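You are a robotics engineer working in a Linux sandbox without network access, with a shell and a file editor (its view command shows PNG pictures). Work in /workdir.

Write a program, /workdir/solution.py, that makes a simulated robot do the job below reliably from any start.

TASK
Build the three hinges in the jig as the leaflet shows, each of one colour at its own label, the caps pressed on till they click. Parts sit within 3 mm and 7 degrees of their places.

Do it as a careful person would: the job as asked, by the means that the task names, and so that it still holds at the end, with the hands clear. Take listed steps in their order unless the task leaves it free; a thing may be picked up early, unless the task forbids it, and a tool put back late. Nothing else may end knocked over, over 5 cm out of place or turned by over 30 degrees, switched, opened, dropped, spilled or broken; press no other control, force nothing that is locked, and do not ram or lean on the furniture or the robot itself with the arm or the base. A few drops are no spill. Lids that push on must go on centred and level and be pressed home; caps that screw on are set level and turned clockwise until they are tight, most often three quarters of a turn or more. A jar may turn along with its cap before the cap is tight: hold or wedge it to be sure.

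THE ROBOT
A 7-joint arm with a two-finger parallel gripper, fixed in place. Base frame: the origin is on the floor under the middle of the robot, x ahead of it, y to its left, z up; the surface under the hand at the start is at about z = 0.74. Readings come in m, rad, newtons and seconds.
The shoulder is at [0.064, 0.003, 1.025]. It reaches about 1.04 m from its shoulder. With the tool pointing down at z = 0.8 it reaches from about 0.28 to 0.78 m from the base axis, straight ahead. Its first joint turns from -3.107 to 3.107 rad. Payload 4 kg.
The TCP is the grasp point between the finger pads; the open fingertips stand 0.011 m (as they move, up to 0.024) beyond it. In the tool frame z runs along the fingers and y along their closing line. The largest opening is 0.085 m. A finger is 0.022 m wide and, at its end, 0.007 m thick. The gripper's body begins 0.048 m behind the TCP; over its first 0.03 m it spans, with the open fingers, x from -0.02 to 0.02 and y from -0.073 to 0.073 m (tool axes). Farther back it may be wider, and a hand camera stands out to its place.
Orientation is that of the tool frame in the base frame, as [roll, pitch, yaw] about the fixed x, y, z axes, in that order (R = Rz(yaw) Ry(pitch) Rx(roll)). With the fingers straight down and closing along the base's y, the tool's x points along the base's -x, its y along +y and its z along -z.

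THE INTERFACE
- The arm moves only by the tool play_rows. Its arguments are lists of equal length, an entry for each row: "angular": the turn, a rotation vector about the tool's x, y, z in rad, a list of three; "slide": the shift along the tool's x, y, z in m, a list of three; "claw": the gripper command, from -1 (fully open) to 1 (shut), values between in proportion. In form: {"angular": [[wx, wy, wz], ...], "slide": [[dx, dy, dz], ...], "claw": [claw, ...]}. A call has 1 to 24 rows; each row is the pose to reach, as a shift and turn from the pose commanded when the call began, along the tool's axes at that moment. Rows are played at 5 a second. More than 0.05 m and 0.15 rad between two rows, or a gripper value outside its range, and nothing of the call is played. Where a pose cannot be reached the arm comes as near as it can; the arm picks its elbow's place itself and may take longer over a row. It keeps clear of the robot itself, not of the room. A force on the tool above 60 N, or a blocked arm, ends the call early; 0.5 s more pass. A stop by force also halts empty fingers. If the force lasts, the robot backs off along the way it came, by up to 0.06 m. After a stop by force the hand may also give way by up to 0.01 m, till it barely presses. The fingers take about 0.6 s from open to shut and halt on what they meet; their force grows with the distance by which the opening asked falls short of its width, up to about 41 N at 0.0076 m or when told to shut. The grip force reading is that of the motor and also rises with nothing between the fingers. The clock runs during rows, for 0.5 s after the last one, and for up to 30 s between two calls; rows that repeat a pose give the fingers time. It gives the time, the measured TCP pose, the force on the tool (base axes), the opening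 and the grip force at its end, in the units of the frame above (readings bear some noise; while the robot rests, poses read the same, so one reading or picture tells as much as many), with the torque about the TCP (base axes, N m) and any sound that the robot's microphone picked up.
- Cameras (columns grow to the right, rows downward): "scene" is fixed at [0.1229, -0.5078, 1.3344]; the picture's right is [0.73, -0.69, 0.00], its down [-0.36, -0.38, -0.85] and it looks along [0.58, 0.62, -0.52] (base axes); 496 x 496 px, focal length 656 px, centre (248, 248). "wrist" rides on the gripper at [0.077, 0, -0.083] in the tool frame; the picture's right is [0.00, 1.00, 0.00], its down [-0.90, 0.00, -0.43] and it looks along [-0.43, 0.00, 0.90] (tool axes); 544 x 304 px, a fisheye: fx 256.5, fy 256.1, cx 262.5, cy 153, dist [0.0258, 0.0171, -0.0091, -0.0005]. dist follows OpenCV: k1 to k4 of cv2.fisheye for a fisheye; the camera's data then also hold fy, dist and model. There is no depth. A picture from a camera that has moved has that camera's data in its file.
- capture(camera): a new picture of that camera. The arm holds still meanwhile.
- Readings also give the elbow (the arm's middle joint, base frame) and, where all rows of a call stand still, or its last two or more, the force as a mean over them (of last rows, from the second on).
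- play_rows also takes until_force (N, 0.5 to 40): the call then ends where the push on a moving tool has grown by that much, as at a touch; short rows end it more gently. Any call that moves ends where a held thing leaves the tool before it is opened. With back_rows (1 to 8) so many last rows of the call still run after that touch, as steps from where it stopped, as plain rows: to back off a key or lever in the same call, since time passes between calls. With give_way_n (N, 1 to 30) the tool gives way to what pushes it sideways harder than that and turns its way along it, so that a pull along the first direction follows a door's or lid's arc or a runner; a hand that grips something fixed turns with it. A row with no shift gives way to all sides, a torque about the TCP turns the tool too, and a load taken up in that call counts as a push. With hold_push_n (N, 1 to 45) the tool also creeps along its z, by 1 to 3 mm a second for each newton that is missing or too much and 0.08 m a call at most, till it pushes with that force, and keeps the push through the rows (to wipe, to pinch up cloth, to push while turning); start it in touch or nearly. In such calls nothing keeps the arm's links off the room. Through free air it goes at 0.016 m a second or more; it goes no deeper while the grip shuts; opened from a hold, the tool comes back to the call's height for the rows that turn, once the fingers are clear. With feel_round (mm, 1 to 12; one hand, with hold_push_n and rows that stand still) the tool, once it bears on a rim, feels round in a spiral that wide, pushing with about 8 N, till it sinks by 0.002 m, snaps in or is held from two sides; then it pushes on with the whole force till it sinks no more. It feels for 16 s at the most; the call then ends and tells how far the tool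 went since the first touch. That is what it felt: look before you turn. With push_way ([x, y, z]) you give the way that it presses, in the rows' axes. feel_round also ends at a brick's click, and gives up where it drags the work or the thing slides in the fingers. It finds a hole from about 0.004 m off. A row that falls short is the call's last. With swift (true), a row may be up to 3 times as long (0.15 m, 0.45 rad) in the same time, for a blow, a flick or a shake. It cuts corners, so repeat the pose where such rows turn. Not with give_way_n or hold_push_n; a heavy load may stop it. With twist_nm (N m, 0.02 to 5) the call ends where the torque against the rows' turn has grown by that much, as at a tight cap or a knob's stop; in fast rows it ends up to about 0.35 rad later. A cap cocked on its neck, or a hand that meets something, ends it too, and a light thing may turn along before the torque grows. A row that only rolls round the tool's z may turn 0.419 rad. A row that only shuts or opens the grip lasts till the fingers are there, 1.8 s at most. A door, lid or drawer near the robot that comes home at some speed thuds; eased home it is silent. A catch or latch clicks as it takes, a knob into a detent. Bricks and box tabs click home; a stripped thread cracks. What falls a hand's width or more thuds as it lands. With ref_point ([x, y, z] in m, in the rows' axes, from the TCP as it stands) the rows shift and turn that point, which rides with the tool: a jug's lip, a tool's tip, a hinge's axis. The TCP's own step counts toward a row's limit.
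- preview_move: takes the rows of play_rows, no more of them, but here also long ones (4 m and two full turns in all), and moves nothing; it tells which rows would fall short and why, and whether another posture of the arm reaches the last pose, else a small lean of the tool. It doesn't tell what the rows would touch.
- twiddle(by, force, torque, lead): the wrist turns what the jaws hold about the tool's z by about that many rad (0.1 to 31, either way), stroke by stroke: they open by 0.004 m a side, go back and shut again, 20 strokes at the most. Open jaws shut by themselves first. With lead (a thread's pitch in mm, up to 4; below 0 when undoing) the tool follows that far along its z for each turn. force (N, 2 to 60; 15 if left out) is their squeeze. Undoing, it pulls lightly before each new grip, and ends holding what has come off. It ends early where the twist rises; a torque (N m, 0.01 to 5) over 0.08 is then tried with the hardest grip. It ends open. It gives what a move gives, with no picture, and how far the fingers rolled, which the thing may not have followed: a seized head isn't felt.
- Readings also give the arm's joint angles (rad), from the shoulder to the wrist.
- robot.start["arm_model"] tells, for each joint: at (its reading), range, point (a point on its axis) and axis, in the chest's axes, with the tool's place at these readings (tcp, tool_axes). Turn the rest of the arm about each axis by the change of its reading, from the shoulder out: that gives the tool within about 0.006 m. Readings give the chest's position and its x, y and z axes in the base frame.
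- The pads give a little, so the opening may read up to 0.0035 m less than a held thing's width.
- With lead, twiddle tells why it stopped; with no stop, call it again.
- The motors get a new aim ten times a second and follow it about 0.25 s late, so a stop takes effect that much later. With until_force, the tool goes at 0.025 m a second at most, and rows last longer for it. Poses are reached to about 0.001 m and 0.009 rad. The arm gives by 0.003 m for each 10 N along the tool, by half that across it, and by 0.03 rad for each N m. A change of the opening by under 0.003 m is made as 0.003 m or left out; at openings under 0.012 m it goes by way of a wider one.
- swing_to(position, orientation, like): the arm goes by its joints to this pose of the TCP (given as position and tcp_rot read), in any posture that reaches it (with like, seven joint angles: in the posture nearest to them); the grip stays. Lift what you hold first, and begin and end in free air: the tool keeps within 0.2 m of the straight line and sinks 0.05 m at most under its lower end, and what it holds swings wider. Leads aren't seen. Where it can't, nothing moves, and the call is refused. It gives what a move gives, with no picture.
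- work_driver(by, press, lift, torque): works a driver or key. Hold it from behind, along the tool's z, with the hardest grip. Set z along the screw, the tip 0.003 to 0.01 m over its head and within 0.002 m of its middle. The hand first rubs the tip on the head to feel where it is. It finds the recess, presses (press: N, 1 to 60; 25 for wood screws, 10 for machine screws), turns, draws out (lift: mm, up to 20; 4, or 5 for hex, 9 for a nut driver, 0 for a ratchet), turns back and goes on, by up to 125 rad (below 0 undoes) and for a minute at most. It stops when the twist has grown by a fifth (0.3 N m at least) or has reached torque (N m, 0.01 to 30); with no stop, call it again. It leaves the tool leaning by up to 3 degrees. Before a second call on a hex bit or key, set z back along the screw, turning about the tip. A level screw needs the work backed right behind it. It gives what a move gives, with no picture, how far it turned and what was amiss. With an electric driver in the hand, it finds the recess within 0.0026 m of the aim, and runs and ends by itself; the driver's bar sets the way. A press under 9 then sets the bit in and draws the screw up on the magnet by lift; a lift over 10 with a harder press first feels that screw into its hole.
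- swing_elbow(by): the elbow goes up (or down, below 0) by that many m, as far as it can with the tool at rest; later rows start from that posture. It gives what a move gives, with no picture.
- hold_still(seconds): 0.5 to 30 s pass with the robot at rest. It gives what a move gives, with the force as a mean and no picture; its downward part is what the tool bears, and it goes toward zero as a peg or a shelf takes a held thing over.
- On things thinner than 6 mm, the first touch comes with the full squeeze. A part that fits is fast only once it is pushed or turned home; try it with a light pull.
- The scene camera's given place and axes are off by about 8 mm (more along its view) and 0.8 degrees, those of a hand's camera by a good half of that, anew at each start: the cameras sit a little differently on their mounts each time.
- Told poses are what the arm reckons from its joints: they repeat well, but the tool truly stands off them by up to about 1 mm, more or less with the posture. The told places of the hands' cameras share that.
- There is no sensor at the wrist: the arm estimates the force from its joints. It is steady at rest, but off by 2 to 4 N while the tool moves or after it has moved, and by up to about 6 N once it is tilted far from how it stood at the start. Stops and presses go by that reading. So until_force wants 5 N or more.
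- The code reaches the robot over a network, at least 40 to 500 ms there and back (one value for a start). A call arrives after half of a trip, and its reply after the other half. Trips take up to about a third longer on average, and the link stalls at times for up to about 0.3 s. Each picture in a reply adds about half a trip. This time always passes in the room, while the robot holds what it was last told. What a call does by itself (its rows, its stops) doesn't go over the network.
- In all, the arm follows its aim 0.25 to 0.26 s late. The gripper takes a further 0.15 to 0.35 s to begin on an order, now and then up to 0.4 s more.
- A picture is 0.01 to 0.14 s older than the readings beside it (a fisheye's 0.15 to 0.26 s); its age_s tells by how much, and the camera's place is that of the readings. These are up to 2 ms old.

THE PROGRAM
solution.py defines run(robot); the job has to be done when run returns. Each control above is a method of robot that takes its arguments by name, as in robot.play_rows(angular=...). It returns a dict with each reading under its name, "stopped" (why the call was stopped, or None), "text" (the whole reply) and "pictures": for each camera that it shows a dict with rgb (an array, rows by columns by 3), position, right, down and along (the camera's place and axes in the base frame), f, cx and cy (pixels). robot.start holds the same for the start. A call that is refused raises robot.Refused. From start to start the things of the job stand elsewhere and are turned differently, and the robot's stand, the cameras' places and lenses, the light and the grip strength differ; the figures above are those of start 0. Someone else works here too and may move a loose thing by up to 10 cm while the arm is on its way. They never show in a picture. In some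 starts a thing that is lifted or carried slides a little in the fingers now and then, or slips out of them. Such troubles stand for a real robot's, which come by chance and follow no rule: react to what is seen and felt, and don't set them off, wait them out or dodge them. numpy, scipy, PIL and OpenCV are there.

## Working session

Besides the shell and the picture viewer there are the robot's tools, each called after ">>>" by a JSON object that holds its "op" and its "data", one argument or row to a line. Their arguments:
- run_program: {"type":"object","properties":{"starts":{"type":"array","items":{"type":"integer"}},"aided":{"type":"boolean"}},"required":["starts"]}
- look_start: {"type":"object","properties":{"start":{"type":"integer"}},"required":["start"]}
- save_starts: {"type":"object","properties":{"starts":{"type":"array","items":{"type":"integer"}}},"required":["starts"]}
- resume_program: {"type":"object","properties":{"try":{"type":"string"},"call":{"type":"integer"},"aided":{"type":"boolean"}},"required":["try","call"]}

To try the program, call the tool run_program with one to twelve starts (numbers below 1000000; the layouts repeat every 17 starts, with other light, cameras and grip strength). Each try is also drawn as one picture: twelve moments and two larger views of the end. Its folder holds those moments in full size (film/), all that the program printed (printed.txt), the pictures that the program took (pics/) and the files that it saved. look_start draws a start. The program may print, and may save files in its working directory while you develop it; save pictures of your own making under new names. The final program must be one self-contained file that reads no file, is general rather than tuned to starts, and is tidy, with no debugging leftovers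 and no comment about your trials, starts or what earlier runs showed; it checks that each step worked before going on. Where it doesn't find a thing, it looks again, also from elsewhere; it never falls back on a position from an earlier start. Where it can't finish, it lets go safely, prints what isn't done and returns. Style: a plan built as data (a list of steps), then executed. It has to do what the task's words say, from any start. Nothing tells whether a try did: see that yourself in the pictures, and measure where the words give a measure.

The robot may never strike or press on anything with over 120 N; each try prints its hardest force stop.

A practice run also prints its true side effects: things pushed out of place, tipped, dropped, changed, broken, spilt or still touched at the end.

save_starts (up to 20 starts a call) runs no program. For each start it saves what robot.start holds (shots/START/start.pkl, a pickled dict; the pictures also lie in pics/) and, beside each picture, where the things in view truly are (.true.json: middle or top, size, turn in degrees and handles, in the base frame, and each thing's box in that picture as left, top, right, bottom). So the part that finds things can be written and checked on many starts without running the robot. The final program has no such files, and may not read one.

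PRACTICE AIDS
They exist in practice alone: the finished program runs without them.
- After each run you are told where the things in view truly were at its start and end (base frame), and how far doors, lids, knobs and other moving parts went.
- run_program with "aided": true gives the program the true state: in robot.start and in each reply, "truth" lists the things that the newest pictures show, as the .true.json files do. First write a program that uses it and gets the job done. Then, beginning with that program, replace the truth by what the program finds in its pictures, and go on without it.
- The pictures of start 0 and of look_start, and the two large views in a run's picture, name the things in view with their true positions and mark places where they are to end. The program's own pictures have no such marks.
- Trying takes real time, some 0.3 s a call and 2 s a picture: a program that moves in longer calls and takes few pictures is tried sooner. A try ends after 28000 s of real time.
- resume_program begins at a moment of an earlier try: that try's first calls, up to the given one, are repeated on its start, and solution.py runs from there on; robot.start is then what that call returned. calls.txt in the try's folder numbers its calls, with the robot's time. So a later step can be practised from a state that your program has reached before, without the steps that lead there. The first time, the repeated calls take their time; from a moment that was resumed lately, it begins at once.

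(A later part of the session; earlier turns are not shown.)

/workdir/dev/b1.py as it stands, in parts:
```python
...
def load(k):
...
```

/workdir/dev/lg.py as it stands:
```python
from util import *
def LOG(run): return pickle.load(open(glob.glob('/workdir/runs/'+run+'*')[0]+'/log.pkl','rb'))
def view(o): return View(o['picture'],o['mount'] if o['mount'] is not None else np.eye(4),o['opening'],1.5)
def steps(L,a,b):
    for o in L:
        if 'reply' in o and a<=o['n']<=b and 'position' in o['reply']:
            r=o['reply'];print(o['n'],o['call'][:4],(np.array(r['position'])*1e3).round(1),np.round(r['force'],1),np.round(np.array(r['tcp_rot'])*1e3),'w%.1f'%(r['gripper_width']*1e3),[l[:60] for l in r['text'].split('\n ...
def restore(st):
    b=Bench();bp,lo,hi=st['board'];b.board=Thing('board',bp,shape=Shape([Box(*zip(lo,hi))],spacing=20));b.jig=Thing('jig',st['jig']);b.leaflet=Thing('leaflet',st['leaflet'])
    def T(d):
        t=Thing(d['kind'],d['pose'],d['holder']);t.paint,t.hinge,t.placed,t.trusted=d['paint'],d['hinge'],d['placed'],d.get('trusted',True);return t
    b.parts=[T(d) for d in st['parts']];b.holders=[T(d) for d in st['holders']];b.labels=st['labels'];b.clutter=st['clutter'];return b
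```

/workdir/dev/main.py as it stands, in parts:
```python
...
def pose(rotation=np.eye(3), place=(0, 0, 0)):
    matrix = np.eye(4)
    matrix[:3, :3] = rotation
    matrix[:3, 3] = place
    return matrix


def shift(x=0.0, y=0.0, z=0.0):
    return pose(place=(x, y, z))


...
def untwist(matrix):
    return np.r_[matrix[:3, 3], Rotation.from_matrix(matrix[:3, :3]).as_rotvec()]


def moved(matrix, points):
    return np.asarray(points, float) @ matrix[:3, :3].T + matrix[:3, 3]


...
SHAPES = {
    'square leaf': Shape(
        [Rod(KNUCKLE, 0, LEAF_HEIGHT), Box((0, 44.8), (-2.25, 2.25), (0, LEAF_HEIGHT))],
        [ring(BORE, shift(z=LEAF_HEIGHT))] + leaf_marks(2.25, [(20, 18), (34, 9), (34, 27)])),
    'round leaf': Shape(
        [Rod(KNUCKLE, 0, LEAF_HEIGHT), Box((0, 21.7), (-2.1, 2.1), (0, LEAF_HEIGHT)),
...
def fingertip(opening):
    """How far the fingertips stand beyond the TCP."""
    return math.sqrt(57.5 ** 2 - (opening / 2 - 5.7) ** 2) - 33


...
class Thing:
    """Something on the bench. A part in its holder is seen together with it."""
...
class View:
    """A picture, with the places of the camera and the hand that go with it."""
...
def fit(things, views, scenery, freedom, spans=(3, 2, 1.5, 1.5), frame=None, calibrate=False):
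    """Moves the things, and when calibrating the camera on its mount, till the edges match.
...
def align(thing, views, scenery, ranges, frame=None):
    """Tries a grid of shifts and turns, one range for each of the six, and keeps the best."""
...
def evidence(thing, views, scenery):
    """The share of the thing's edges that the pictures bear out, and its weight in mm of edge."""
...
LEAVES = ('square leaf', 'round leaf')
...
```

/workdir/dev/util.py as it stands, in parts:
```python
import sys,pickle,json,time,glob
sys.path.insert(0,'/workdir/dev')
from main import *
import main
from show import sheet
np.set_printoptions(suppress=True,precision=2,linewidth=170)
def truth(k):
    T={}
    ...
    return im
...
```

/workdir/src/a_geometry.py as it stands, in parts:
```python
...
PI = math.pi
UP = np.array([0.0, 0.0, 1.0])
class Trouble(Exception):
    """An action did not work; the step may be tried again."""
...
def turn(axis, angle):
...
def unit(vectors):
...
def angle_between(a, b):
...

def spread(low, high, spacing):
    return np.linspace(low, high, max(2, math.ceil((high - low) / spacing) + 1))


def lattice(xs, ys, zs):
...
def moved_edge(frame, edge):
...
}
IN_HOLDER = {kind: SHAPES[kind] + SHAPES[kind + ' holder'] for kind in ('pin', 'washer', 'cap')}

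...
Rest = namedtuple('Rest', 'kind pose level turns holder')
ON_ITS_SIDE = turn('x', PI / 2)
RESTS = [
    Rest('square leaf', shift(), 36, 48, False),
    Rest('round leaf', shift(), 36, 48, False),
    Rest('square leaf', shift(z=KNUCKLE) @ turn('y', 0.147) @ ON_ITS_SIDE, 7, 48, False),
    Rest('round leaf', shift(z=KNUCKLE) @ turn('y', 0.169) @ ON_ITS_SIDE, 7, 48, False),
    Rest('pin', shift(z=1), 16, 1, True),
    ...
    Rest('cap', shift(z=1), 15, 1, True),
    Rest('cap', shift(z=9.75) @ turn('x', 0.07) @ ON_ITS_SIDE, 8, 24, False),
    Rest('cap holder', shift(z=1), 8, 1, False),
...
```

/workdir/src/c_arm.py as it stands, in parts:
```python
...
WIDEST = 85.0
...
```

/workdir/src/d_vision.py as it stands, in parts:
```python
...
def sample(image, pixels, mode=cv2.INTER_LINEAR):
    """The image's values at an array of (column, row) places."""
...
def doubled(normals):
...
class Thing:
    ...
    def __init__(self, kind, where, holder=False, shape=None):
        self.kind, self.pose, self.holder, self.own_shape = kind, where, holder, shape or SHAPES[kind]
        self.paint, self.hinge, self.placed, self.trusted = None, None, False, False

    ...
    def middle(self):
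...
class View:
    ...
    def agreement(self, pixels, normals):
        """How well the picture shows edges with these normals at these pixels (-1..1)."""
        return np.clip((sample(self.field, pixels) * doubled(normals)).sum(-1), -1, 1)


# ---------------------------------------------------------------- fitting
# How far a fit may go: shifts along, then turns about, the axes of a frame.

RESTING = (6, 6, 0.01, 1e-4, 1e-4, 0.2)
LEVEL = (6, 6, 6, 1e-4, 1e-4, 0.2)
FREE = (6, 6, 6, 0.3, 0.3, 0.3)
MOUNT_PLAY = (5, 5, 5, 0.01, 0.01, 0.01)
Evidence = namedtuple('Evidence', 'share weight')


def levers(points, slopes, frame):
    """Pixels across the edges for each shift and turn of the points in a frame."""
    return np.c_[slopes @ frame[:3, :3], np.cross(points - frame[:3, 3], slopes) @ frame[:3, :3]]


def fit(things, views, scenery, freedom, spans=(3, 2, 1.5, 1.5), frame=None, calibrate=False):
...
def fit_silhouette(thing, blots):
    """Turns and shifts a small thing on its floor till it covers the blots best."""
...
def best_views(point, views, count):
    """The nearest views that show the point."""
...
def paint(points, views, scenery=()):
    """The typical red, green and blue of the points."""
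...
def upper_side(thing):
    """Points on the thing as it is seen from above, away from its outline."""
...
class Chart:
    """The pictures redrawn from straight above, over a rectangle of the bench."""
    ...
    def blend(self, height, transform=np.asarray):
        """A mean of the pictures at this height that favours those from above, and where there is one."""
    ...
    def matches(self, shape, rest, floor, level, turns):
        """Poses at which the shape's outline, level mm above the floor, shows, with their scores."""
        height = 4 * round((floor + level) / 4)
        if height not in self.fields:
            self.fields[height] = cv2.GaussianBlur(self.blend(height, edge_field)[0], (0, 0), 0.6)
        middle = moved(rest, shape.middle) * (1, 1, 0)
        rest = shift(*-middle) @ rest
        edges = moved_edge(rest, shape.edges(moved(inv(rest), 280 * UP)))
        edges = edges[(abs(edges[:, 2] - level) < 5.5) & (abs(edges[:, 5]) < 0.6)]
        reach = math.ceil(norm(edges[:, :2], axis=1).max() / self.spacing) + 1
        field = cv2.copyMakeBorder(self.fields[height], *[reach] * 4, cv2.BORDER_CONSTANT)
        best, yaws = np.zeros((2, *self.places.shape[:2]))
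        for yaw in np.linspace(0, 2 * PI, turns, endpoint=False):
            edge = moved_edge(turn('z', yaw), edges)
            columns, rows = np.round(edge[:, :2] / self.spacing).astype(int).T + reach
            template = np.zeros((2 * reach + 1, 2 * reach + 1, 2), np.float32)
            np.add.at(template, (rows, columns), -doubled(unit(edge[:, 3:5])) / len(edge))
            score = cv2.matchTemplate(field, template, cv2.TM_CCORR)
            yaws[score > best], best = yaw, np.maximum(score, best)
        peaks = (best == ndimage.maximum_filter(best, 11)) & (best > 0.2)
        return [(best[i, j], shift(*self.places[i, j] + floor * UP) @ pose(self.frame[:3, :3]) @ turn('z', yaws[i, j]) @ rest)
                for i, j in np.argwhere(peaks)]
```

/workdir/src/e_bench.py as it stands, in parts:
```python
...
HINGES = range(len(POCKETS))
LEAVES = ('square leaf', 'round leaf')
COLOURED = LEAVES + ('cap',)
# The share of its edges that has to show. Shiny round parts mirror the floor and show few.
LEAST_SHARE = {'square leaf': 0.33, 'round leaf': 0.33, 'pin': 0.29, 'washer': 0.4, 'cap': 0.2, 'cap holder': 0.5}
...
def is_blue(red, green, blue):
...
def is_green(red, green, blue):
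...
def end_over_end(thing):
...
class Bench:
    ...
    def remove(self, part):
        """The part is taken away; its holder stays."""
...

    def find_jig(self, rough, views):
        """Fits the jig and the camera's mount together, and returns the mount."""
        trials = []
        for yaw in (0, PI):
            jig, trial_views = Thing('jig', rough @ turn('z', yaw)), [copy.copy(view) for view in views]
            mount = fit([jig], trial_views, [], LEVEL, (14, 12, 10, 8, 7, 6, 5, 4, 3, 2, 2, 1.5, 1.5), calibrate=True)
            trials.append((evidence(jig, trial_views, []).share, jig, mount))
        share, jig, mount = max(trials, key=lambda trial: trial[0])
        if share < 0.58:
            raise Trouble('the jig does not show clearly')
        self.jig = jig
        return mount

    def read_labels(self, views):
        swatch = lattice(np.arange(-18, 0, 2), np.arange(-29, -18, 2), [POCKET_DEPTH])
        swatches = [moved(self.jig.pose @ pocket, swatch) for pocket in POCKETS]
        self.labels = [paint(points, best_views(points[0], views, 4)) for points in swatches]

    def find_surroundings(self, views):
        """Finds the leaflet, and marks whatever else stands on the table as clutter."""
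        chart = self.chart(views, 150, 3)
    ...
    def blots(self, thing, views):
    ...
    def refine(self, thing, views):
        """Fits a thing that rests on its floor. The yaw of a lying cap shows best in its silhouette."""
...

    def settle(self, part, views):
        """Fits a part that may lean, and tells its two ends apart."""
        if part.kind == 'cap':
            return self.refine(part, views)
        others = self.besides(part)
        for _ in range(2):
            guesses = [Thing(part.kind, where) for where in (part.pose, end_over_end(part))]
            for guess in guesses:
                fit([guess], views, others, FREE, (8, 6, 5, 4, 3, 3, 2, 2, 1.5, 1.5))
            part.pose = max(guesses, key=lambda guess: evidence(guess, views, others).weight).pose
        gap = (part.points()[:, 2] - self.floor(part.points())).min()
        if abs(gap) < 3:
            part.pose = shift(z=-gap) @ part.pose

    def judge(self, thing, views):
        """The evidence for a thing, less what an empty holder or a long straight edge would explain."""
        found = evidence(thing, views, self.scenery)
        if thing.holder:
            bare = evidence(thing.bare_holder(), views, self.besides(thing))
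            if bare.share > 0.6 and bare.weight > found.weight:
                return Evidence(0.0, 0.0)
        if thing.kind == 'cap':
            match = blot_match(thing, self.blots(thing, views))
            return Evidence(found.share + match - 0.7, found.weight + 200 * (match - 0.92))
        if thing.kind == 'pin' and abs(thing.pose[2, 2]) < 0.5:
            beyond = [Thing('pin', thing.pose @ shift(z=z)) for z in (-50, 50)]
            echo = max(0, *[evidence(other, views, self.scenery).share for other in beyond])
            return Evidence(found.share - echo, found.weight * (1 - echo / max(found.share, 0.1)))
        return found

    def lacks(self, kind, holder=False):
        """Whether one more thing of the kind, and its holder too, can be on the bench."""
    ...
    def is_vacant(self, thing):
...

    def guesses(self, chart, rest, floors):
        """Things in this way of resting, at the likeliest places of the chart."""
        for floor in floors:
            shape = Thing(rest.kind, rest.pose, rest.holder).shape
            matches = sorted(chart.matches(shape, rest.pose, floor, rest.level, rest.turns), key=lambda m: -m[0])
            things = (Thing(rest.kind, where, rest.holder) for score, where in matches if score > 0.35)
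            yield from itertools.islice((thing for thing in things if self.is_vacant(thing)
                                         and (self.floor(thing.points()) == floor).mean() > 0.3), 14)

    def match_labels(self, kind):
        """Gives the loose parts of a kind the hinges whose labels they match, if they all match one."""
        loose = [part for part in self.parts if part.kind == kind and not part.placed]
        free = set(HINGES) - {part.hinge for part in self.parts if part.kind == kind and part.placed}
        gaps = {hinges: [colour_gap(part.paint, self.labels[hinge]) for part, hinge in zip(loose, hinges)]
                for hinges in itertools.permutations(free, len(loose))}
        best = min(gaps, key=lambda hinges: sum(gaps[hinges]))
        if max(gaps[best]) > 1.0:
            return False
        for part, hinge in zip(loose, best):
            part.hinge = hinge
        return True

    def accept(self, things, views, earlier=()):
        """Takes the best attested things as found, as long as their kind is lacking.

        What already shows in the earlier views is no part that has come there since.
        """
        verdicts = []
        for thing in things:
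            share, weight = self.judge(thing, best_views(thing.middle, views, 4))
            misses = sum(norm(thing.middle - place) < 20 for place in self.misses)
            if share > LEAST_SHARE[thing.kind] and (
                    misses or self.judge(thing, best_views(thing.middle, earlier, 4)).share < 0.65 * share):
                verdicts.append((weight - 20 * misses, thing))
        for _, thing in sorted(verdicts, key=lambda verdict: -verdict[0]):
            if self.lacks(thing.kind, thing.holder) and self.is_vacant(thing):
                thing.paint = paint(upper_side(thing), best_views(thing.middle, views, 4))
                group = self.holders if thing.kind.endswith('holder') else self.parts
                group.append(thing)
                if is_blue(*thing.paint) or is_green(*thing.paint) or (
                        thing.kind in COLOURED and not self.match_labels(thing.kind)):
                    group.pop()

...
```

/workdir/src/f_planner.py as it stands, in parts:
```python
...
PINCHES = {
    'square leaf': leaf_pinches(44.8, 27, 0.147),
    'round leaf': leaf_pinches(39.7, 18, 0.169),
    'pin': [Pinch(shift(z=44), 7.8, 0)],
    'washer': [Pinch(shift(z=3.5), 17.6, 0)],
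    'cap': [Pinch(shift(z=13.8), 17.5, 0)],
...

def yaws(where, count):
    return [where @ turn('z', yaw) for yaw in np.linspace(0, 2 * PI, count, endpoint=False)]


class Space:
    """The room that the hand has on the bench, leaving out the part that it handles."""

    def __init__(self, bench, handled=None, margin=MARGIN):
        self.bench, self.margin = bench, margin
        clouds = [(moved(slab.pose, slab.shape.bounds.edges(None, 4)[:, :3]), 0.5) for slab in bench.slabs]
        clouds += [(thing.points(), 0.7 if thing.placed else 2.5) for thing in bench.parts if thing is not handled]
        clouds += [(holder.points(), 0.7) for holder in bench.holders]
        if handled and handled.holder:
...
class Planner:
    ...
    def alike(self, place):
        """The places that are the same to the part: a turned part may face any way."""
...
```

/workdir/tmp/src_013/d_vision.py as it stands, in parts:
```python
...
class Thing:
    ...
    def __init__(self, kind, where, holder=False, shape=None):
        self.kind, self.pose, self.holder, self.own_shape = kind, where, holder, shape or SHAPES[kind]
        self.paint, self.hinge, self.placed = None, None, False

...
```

```bash
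cd /workdir && cat > dev/gs.py <<'E'
from lg import *
import os
def grips():
    f='/workdir/tmp/grips.pkl'
    out=pickle.load(open(f,'rb')) if os.path.exists(f) else {}
    for d in sorted(glob.glob('/workdir/runs/0*')):
        run=os.path.basename(d)
        if run<'013' or run in out or run=='014_start38' or not os.path.exists(d+'/log.pkl'): continue
        L=LOG(run);tr={o['n']:o['reply'].get('truth') for o in L if 'reply' in o};G=[]
        for o in L:
            if o.get('tag')=='grip' and tr[o['n']]:
                k=o['part'][0];m=moved(o['prior'],SHAPES[k].middle)
                ts=[t for t in tr[o['n']] if k.split()[0] in t['name'] and 'centre' in t]
                if ts: G.append(dict(o,run=run,true=min(ts,key=lambda t:norm(np.array(t['centre'])*1e3-m))))
        out[run]=G
    pickle.dump(out,open(f,'wb'));return [g for G in out.values() for g in G]
if __name__=='__main__':
  G=grips();print(len(G));print(G[0]['true'])
  for g in G:
    k=g['part'][0]
    if k not in ('pin',)+LEAVES: continue
    v=View(g['picture'],g['mount'],g['opening'],0.3);kept,sl=Thing(k,g['prior']),Thing(k,g['prior'])
    pads=v.tool@shift(z=fingertip(g['opening'])-5);pivot=.18;swivel=.27*(k in LEAVES)
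    align(sl,[v],[],(0,0,9,0,pivot,swivel),pads)
    fit([sl],[v],[],(1,0.5,3,0.01,0.006+pivot/2,0.02+swivel/2),(4,3,2,2,1.5),pads)
    fit([kept],[v],[],(0.6,0.4,0.2,0.005,0.006,0.02),(3,2,2,1.5),pads)
    a,b=evidence(kept,[v],[]).share,evidence(sl,[v],[]).share
    d=untwist(inv(pads)@sl.pose@inv(g['prior'])@pads)*[1,1,1,57,57,57]
    if g['true']['tilt']>1 or abs(d[4])>1.5 or b-a>.06: print(g['run'][2:],g['n'],k[:3],'tilt',g['true']['tilt'],'%.2f %.2f'%(a,b),d.round(1),'plate',round(float((inv(v.tool)@g['prior'])[0,0]),1))
E
cd dev && python gs.py
```

```text
129
{'name': 'square hinge leaf', 'centre': [0.687, 0.031, 0.806], 'size': [0.054, 0.018, 0.036], 'yaw': -90.0, 'tilt': 4, 'foot_top_z': [0.787, 0.826]}
3_start13 68 squ tilt 4 0.46 0.60 [ 0.7  0.3 -0.8 -0.1 -4.4  0.1] plate 1.0
3_start13 140 squ tilt 0 0.25 0.63 [ -0.4   0.2   0.4  -2.7  -1.2 -11. ] plate 0.9
3_start13 151 squ tilt 0 0.25 0.59 [  0.8   0.2  -1.1  -2.6  -5.  -11.3] plate 0.9
3_start16 205 squ tilt 1 0.54 0.57 [-0.   0.  -0.1 -0.7 -1.7  0.1] plate 1.0
3_start16 447 rou tilt 91 0.72 0.74 [-0.7 -0.  -0.4 -0.9 -0.4  0.3] plate 0.0
3_start4 181 pin tilt 0 0.32 0.31 [-0.1 -0.   1.8 -0.1  5.4 -0.1] plate -1.0
3_start4 415 pin tilt 90 0.16 0.47 [ -0.8  -0.3   2.2   0.1 -20.3  -1.2] plate -0.1
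3_start4 450 pin tilt 179 0.76 0.76 [ 0.   0.2  0.6 -0.6  0.2  1.3] plate 0.8
3_start5 175 pin tilt 0 0.42 0.39 [-0.   0.5 -4.7  0.5  4.7  0.1] plate -1.0
4_start40 82 rou tilt 90 0.54 0.55 [-0.3 -0.3 -0.5  0.4 -0.3  0.2] plate -0.1
4_start40 228 pin tilt 7 0.21 0.29 [-0.7 -0.1  2.6  0.2 -1.9  0. ] plate 1.0
4_start47 203 squ tilt 1 0.31 0.59 [-1.1  0.4  0.8 -0.4 -1.9 -2.7] plate 0.9
4_start47 226 pin tilt 0 0.47 0.54 [-0.4  0.4  1.  -0.3 -0.6 -0. ] plate 1.0
4_start50 129 squ tilt 3 0.62 0.63 [ 0.1 -0.  -0.  -0.4 -3.6  0.1] plate 1.0
4_start50 150 squ tilt 7 0.55 0.65 [-0.9  0.1  0.2 -0.2 -7.7 -0.4] plate 1.0
4_start50 171 squ tilt 7 0.57 0.68 [-0.9  0.1 -0.4  0.  -7.7 -0.3] plate 1.0
4_start50 192 squ tilt 7 0.60 0.68 [-1.2  0.1 -0.6 -0.2 -7.6 -0.2] plate 1.0
4_start50 685 rou tilt 2 0.68 0.73 [ 0.  -0.1 -0.2  0.2  1.2 -0.1] plate -1.0
```

```bash
cd /workdir && cp -r src tmp/src_014 && cat > dev/n1.py <<'E'
from lg import *
def state_before(L,n): return [o for o in L if o.get('tag')=='state' and o['n']<=n][-1]['state']
for run,a,z in (('014_start34',158,190),('014_start47',271,303),('014_start47',98,130),('014_start50',402,436),('013_start16',385,418)):
    L=LOG(run);n0=[o for o in L if o.get('tag')=='state'][0]['n']
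    old=[o for o in L if o.get('tag')=='look' and o['n']<=n0][:-5];new=[o for o in L if o.get('tag')=='look' and a<o['n']<=z]
    print(run,len(old),len(new),[untwist(inv(p['at'])@q['at']).round(2).tolist() for p,q in zip(old,new)][:2])
L=LOG('014_start34');ims=[o['picture']['rgb'] for o in L if o.get('tag')=='look' and 158<o['n']<=190]
cv2.imwrite('/workdir/tmp/a.png',np.vstack([np.hstack(ims[i:i+3]) for i in (0,3,6) if len(ims[i:i+3])==3])[...,::-1])
E
cd dev && python n1.py
```

```text
014_start34 10 10 [[-7.14, 4.3, -4.83, 0.0, -0.0, 0.0], [-7.62, 2.2, -5.19, 0.0, 0.0, -0.0]]
014_start47 10 10 [[-9.16, 6.59, -5.36, -0.0, -0.0, 0.01], [-8.37, 8.41, -5.81, -0.0, -0.01, 0.01]]
014_start47 10 10 [[-9.83, 6.59, -5.12, -0.0, 0.0, 0.01], [-8.52, 8.9, -5.21, -0.01, -0.0, 0.01]]
014_start50 10 10 [[-6.42, -15.68, -3.4, 0.0, 0.0, -0.01], [-9.66, -15.17, -5.46, 0.0, -0.0, 0.0]]
013_start16 12 10 [[-5.03, 29.64, -2.23, 0.01, 0.0, -0.0], [-3.7, 48.62, -0.55, -0.11, -0.0, 0.23]]
```

View /workdir/tmp/a.png

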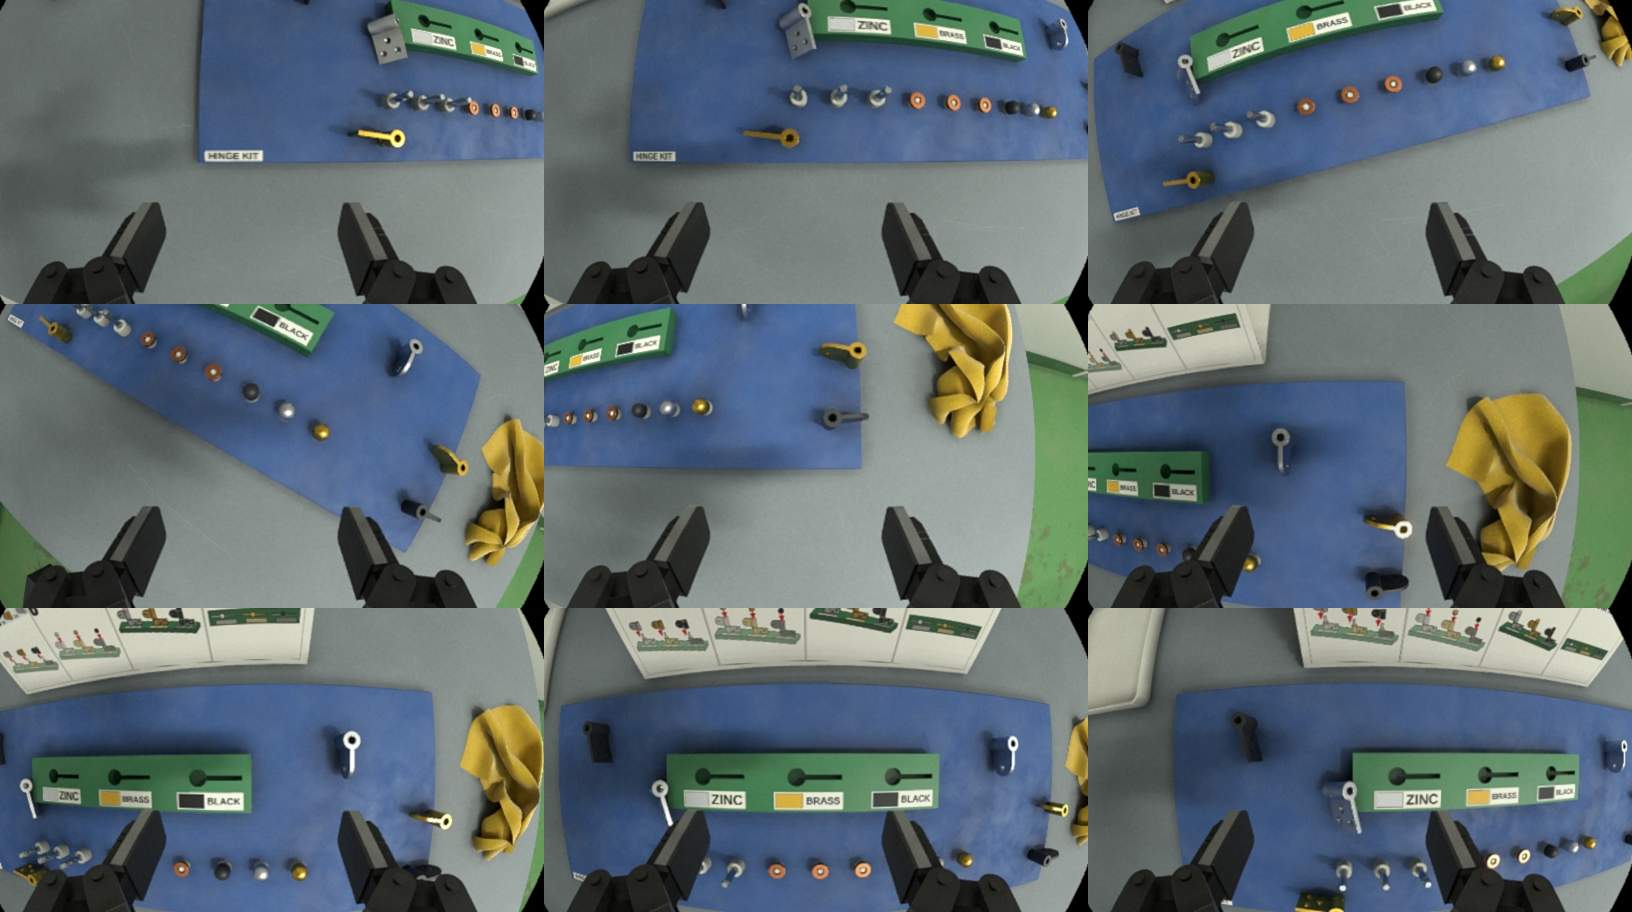

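```bash
cd /workdir && python - <<'E'
import re
def sub(f,a,b,n=1):
    s=open(f).read();assert s.count(a)>=1,(f,a);open(f,'w').write(s.replace(a,b) if n==0 else s.replace(a,b,n))
def cut(f,a,z,b):
    s=open(f).read();i=s.index(a);j=s.index(z,i) if z else len(s);open(f,'w').write(s[:i]+b+s[j:])
D,E_,G,C,F='src/d_vision.py','src/e_bench.py','src/g_job.py','src/c_arm.py','src/f_planner.py'
sub(D,"self.paint, self.hinge, self.placed, self.trusted = None, None, False, False","self.paint, self.hinge, self.placed = None, None, False")
sub(D,'''(sample(self.field, pixels) * doubled(normals)).sum(-1), -1, 1)
''','''(sample(self.field, pixels) * doubled(normals)).sum(-1), -1, 1)

    def unexplained(self, things):
        """The edge field, blanked where the things are."""
        known = np.zeros(self.field.shape[:2], np.uint8)
        for thing in things:
            cv2.fillConvexPoly(known, cv2.convexHull(self.pixels(thing.points()).round().astype(np.int32)), 1)
        return self.field * (cv2.dilate(known, np.ones((5, 5))) == 0)[..., None]

    def news(self, earlier, things):
        """A view of the edges that neither the things nor an earlier view from the same place account for."""
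        points = moved(self.camera, lattice((-150, 0, 150), (-100, 0, 100), [280]))
        warp, _ = cv2.estimateAffine2D(earlier.pixels(points), self.pixels(points), method=cv2.LMEDS)
        before = cv2.warpAffine(norm(earlier.field, axis=2), warp, self.field.shape[1::-1])
        news = copy.copy(self)
        news.image = np.maximum(norm(self.unexplained(things), axis=2) - cv2.dilate(before, np.ones((3, 3))) - 0.2, 0)
        return news
''')
sub(D,'''        peaks = (best == ndimage.maximum_filter(best, 11)) & (best > 0.2)
        return [(best[i, j], shift(*self.places[i, j] + floor * UP) @ pose(self.frame[:3, :3]) @ turn('z', yaws[i, j]) @ rest)
                for i, j in np.argwhere(peaks)]
''','''        return [shift(*self.places[peak] + floor * UP) @ pose(self.frame[:3, :3]) @ turn('z', yaws[peak]) @ rest
                for peak in peaks(best, 11, 0.35)]


def peaks(scores, size, least):
    """The local maxima of an array, the highest first."""
    found = np.argwhere((scores == ndimage.maximum_filter(scores, size)) & (scores > least))
    return sorted(map(tuple, found), key=lambda peak: -scores[peak])


def attitudes(kind):
    """Turns that cover the ways in which a part can lie, if its two ends are taken as alike."""
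    count, spins = (90, 24) if kind in LEAVES else (250, 1)
    ways = [turn('z', 2.4 * k) @ turn('y', math.acos(1 - k / count)) for k in range(count + 1)]
    return [where for way in ways for where in yaws(way, spins)]


def search_around(kind, spots, views, known, count):
    """Tries a part in every attitude with its lowest point level with each of the spots, and keeps the best."""
    fields = [cv2.GaussianBlur(view.unexplained(known), (0, 0), 2.2) for view in views]
    shape, centre, trials = SHAPES[kind], spots.mean(0), []
    for attitude in attitudes(kind):
        thing = Thing(kind, shift(*centre) @ attitude @ shift(*-shape.middle))
        lift = (centre[2] - thing.points()[:, 2].min()) * UP
        thing.pose, scores = shift(*lift) @ thing.pose, np.zeros(len(spots))
        for view, field in zip(views, fields):
            edges = moved_edge(thing.pose, shape.edges(moved(inv(thing.pose), view.eye)))[::2]
            pixels, offsets = view.pixels(edges[:, :3]), view.pixels(spots + lift) - view.pixels(thing.middle[None])
            along = unit(view.pixels(edges[:, :3] + edges[:, 3:]) - pixels)
            scores -= sample(field, pixels + offsets[:, None]).reshape(len(spots), -1) @ doubled(along).ravel() / len(edges) ** 0.7
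        thing.pose = shift(*spots[scores.argmax()] - centre) @ thing.pose
        trials.append((scores.max(), thing))
    return [thing for _, thing in sorted(trials, key=lambda trial: -trial[0])[:count]]
''')
sub(D,'''        best, yaws = np.zeros''','''        best, best_yaws = np.zeros''')
sub(D,"yaws[score > best], best = yaw","best_yaws[score > best], best = yaw")
sub(D,"turn('z', yaws[peak])","turn('z', best_yaws[peak])")
sub(D,'''"""Poses at which the shape's outline, level mm above the floor, shows, with their scores."""''','''"""Poses at which the shape's outline, level mm above the floor, shows, the clearest first."""''')
cut(F,'def yaws(where','class Space','')
sub('src/a_geometry.py','def spread(','''def yaws(where, count):
    return [where @ turn('z', yaw) for yaw in np.linspace(0, 2 * PI, count, endpoint=False)]


def spread(''')
sub(E_,'''LEAVES = ('square leaf', 'round leaf')
''','')
sub('src/a_geometry.py',"IN_HOLDER = {","LEAVES = ('square leaf', 'round leaf')\nIN_HOLDER = {")
cut(E_,'    def find_jig(','    def read_labels','''    def find_jig(self, rough, views):
        """Fits the jig and the camera's mount together, and returns the mount.

        The rough pose shares the error of the first view, so it goes along with each guess at the mount.
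        """
        best = 0, None, None
        for guess in sorted(lattice((0, -6, 6), (0, -6, 6), [0]), key=norm):
            for where in yaws(shift(*views[0].camera[:3, :3] @ guess) @ rough, 2):
                jig, tried = Thing('jig', where), [View(view.picture, shift(*guess), WIDEST, 6) for view in views]
                change = fit([jig], tried, [], LEVEL, (12, 10, 8, 7, 6, 5, 4, 3, 2, 2, 1.5, 1.5), calibrate=True)
                worst = min(evidence(jig, [view], []).share for view in tried)
                best = max(best, (worst, jig, shift(*guess) @ change), key=lambda trial: trial[0])
            if best[0] > 0.6:
                break
        if best[0] < 0.45:
            raise Trouble('the jig does not show clearly')
        self.jig = best[1]
        return best[2]

''')
cut(E_,'    def settle(','    def judge','''    def settle(self, part, views):
        """Fits a part that may lean."""
        fit([part], views, self.scenery, FREE, (8, 6, 5, 4, 3, 3, 2, 2, 1.5, 1.5))
        gap = (part.points()[:, 2] - self.floor(part.points())).min()
        if abs(gap) < 3:
            part.pose = shift(z=-gap) @ part.pose

''')
cut(E_,'    def guesses(','    def match_labels','''    def resting(self, chart):
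        """Guesses at the things that are lacking, in each way of resting, at the likeliest places of the chart."""
        guesses = []
        for rest in RESTS:
            for floor in (self.floors[1:2] if rest.holder else self.floors) if self.lacks(rest.kind, rest.holder) else ():
                shape = Thing(rest.kind, rest.pose, rest.holder).shape
                things = (Thing(rest.kind, where, rest.holder)
                          for where in chart.matches(shape, rest.pose, floor, rest.level, rest.turns))
                guesses += itertools.islice((thing for thing in things if self.is_vacant(thing)
                                             and (self.floor(thing.points()) == floor).mean() > 0.3), 14)
        for thing in guesses:
            self.refine(thing, best_views(thing.middle, chart.views, 4))
        return guesses

    def leaning(self, kind, place, views):
        """Guesses at a part that lies in any way near the place."""
        xs = np.arange(-24, 25, 3)
        floors = np.unique(self.floor(place + 1.8 * lattice(xs, xs, [0])))
        if kind == 'cap':
            guesses = [Thing(kind, shift(*place[:2], floor) @ where @ shift(*-moved(where, SHAPES[kind].middle) * (1, 1, 0)))
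                       for floor in floors for where in (shift(), LYING_CAP)]
            for thing in guesses:
                fit_silhouette(thing, self.blots(thing, views))
            return guesses
        guesses = search_around(kind, place * (1, 1, 0) + lattice(xs, xs, floors), views, self.holders + self.parts, 30)
        for thing in guesses:
            self.settle(thing, views)
        return guesses

''')
cut(E_,'    def accept(',None,'''    def ranked(self, things, views, strictness=1.0):
        """The things that the views bear out, the best attested first."""
        verdicts = [(self.judge(thing, best_views(thing.middle, views, 4)), thing) for thing in things]
        return [thing for found, thing in sorted(verdicts, key=lambda verdict: -verdict[0].weight)
                if found.share > strictness * LEAST_SHARE[thing.kind]]

    def accept(self, things, views):
        """Takes the things as found, in their order, as long as their kind is lacking."""
        for thing in things:
            if self.lacks(thing.kind, thing.holder) and self.is_vacant(thing):
                thing.paint = paint(upper_side(thing), best_views(thing.middle, views, 4))
                group = self.holders if thing.kind.endswith('holder') else self.parts
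                group.append(thing)
                if is_blue(*thing.paint) or is_green(*thing.paint) or (
                        thing.kind in COLOURED and not self.match_labels(thing.kind)):
                    group.pop()

    def recheck(self, views):
        """Forgets the loose parts that no longer show in their places."""
        loose = [part for part in self.parts if not part.placed]
        self.parts = [part for part in self.parts if part.placed] + self.ranked(loose, views)

    def changes(self, views, earlier):
        """The places where something has come since the earlier views, the plainest first."""
        chart = self.chart([view.news(before, self.holders + self.parts) for view, before in zip(views, earlier)], 150, 2)
        scores = cv2.GaussianBlur(chart.blend(self.floors[1] + 10)[0], (0, 0), 5)
        return [chart.places[peak] for peak in peaks(scores, 21, 0.004)]

    def recognise(self, place, views):
        """Finds the parts that close views show near a place."""
        guesses = self.resting(Chart(views, shift(*place), 45, 45))
        for kind in filter(self.lacks, PINCHES):
            guesses += self.leaning(kind, place, views)
        guesses = self.ranked(guesses, views)[:12]
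        flipped = [Thing(thing.kind, end_over_end(thing)) for thing in guesses if thing.kind in LEAVES]
        self.accept(self.ranked(guesses + flipped, views, 1.3), views)
''')
sub('src/a_geometry.py',"Rest('cap', shift(z=9.75) @ turn('x', 0.07) @ ON_ITS_SIDE, 8","Rest('cap', LYING_CAP, 8")
sub('src/a_geometry.py',"RESTS = [","LYING_CAP = shift(z=9.75) @ turn('x', 0.07) @ ON_ITS_SIDE\nRESTS = [")
E
bash dev/build.sh
cat > dev/r1.py <<'E'
from lg import *
def state_before(L,n): return [o for o in L if o.get('tag')=='state' and o['n']<=n][-1]['state']
cases={'a':('014_start50',51,63,'square leaf'),'b':('014_start47',130,141,'square leaf'),'c':('013_start16',418,430,'round leaf'),'d':('014_start34',158,190,'square leaf'),'e':('014_start47',271,303,'pin'),'f':('014_start40',300,345,'pin'),'g':('014_start34',51,63,'cap')}
for c in sys.argv[1]:
    run,a,z,kind=cases[c]
    L=LOG(run);b=restore(state_before(L,a));vs=[view(o) for o in L if o.get('tag')=='look' and a<o['n']<=z]
    T={(t['name'],tuple(t['centre'])):t for o in L if 'reply' in o and a<o['n']<=z and o['reply'].get('truth') for t in o['reply']['truth'] if kind.split()[0] in t['name'] and 'centre' in t}
    if len(vs)<6:
        tgt=np.mean([moved(v.camera,(0,0,175)) for v in vs],0);t=min(T.values(),key=lambda t:norm(np.array(t['centre'])*1e3-tgt))
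    else: t=min(T.values(),key=lambda t:norm(np.array(t['centre'])[:2]*1e3-{'d':(664,290),'e':(617,10),'f':(603,114)}[c]))
    p=np.array(t['centre'])*1e3
    b.parts=[q for q in b.parts if norm(q.middle-p)>25 or q.placed]
    if not b.lacks(kind): b.parts.remove([q for q in b.parts if q.kind==kind and not q.placed][0])
    vs=best_views(p,vs,4);t0=time.time()
    G=b.leaning(kind,p+(9,-8,0),vs);t1=time.time()-t0
    sc=[b.judge(g,vs) for g in G];i=int(np.argmax([s.weight for s in sc]));g=G[i]
    ok=[j for j,h in enumerate(G) if norm(h.middle-g.middle)<2 and abs(h.pose[:3,2]@g.pose[:3,2])>.99]
    rest=max([s for j,s in enumerate(sc) if j not in ok],key=lambda s:s.weight,default=(0,0))
    print(c,kind,len(vs),'%.0fs'%t1,'off',(g.middle-p).round(1),'tilt',t['tilt'],round(math.degrees(angle_between(g.pose[:3,2],UP))),np.round(sc[i],2),'next',np.round(rest,2),'ranks',ok[:8],flush=True)
E
cd dev && (python r1.py abcg > ../tmp/o1 2>&1 & python r1.py def > ../tmp/o2 2>&1; wait; cat ../tmp/o1 ../tmp/o2)
```

```text
a square leaf 3 20s off [ 0.6 -0.2  0.8] tilt 92 92 [  0.72 159.78] next [ 0.45 79.95] ranks [8]
b square leaf 3 15s off [ 0.1 -0.   1. ] tilt 0 0 [  0.56 103.58] next [ 0.32 33.94] ranks [0, 3, 11]
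c round leaf 3 20s off [ 0.3 -0.1 -0.6] tilt 90 90 [ 0.51 84.  ] next [ 0.36 40.74] ranks [0, 1, 2, 7]
g cap 3 0s off [ 3.3 -2.3  4. ] tilt 94 0 [  0.03 -63.6 ] next [  -0.53 -170.87] ranks [0]
d square leaf 4 27s off [ 0.7 -1.3  2.4] tilt 40 41 [  0.54 120.36] next [ 0.35 46.34] ranks [0, 1, 2, 3, 4, 6, 7, 8]
e pin 4 4s off [ 0.6 -0.3  1.4] tilt 0 0 [ 0.61 63.07] next [ 0.31 11.18] ranks [6, 10]
f pin 4 4s off [-2.   1.2  1.9] tilt 47 41 [ 0.37 20.34] next [ 0.34 16.2 ] ranks [0, 4]
```

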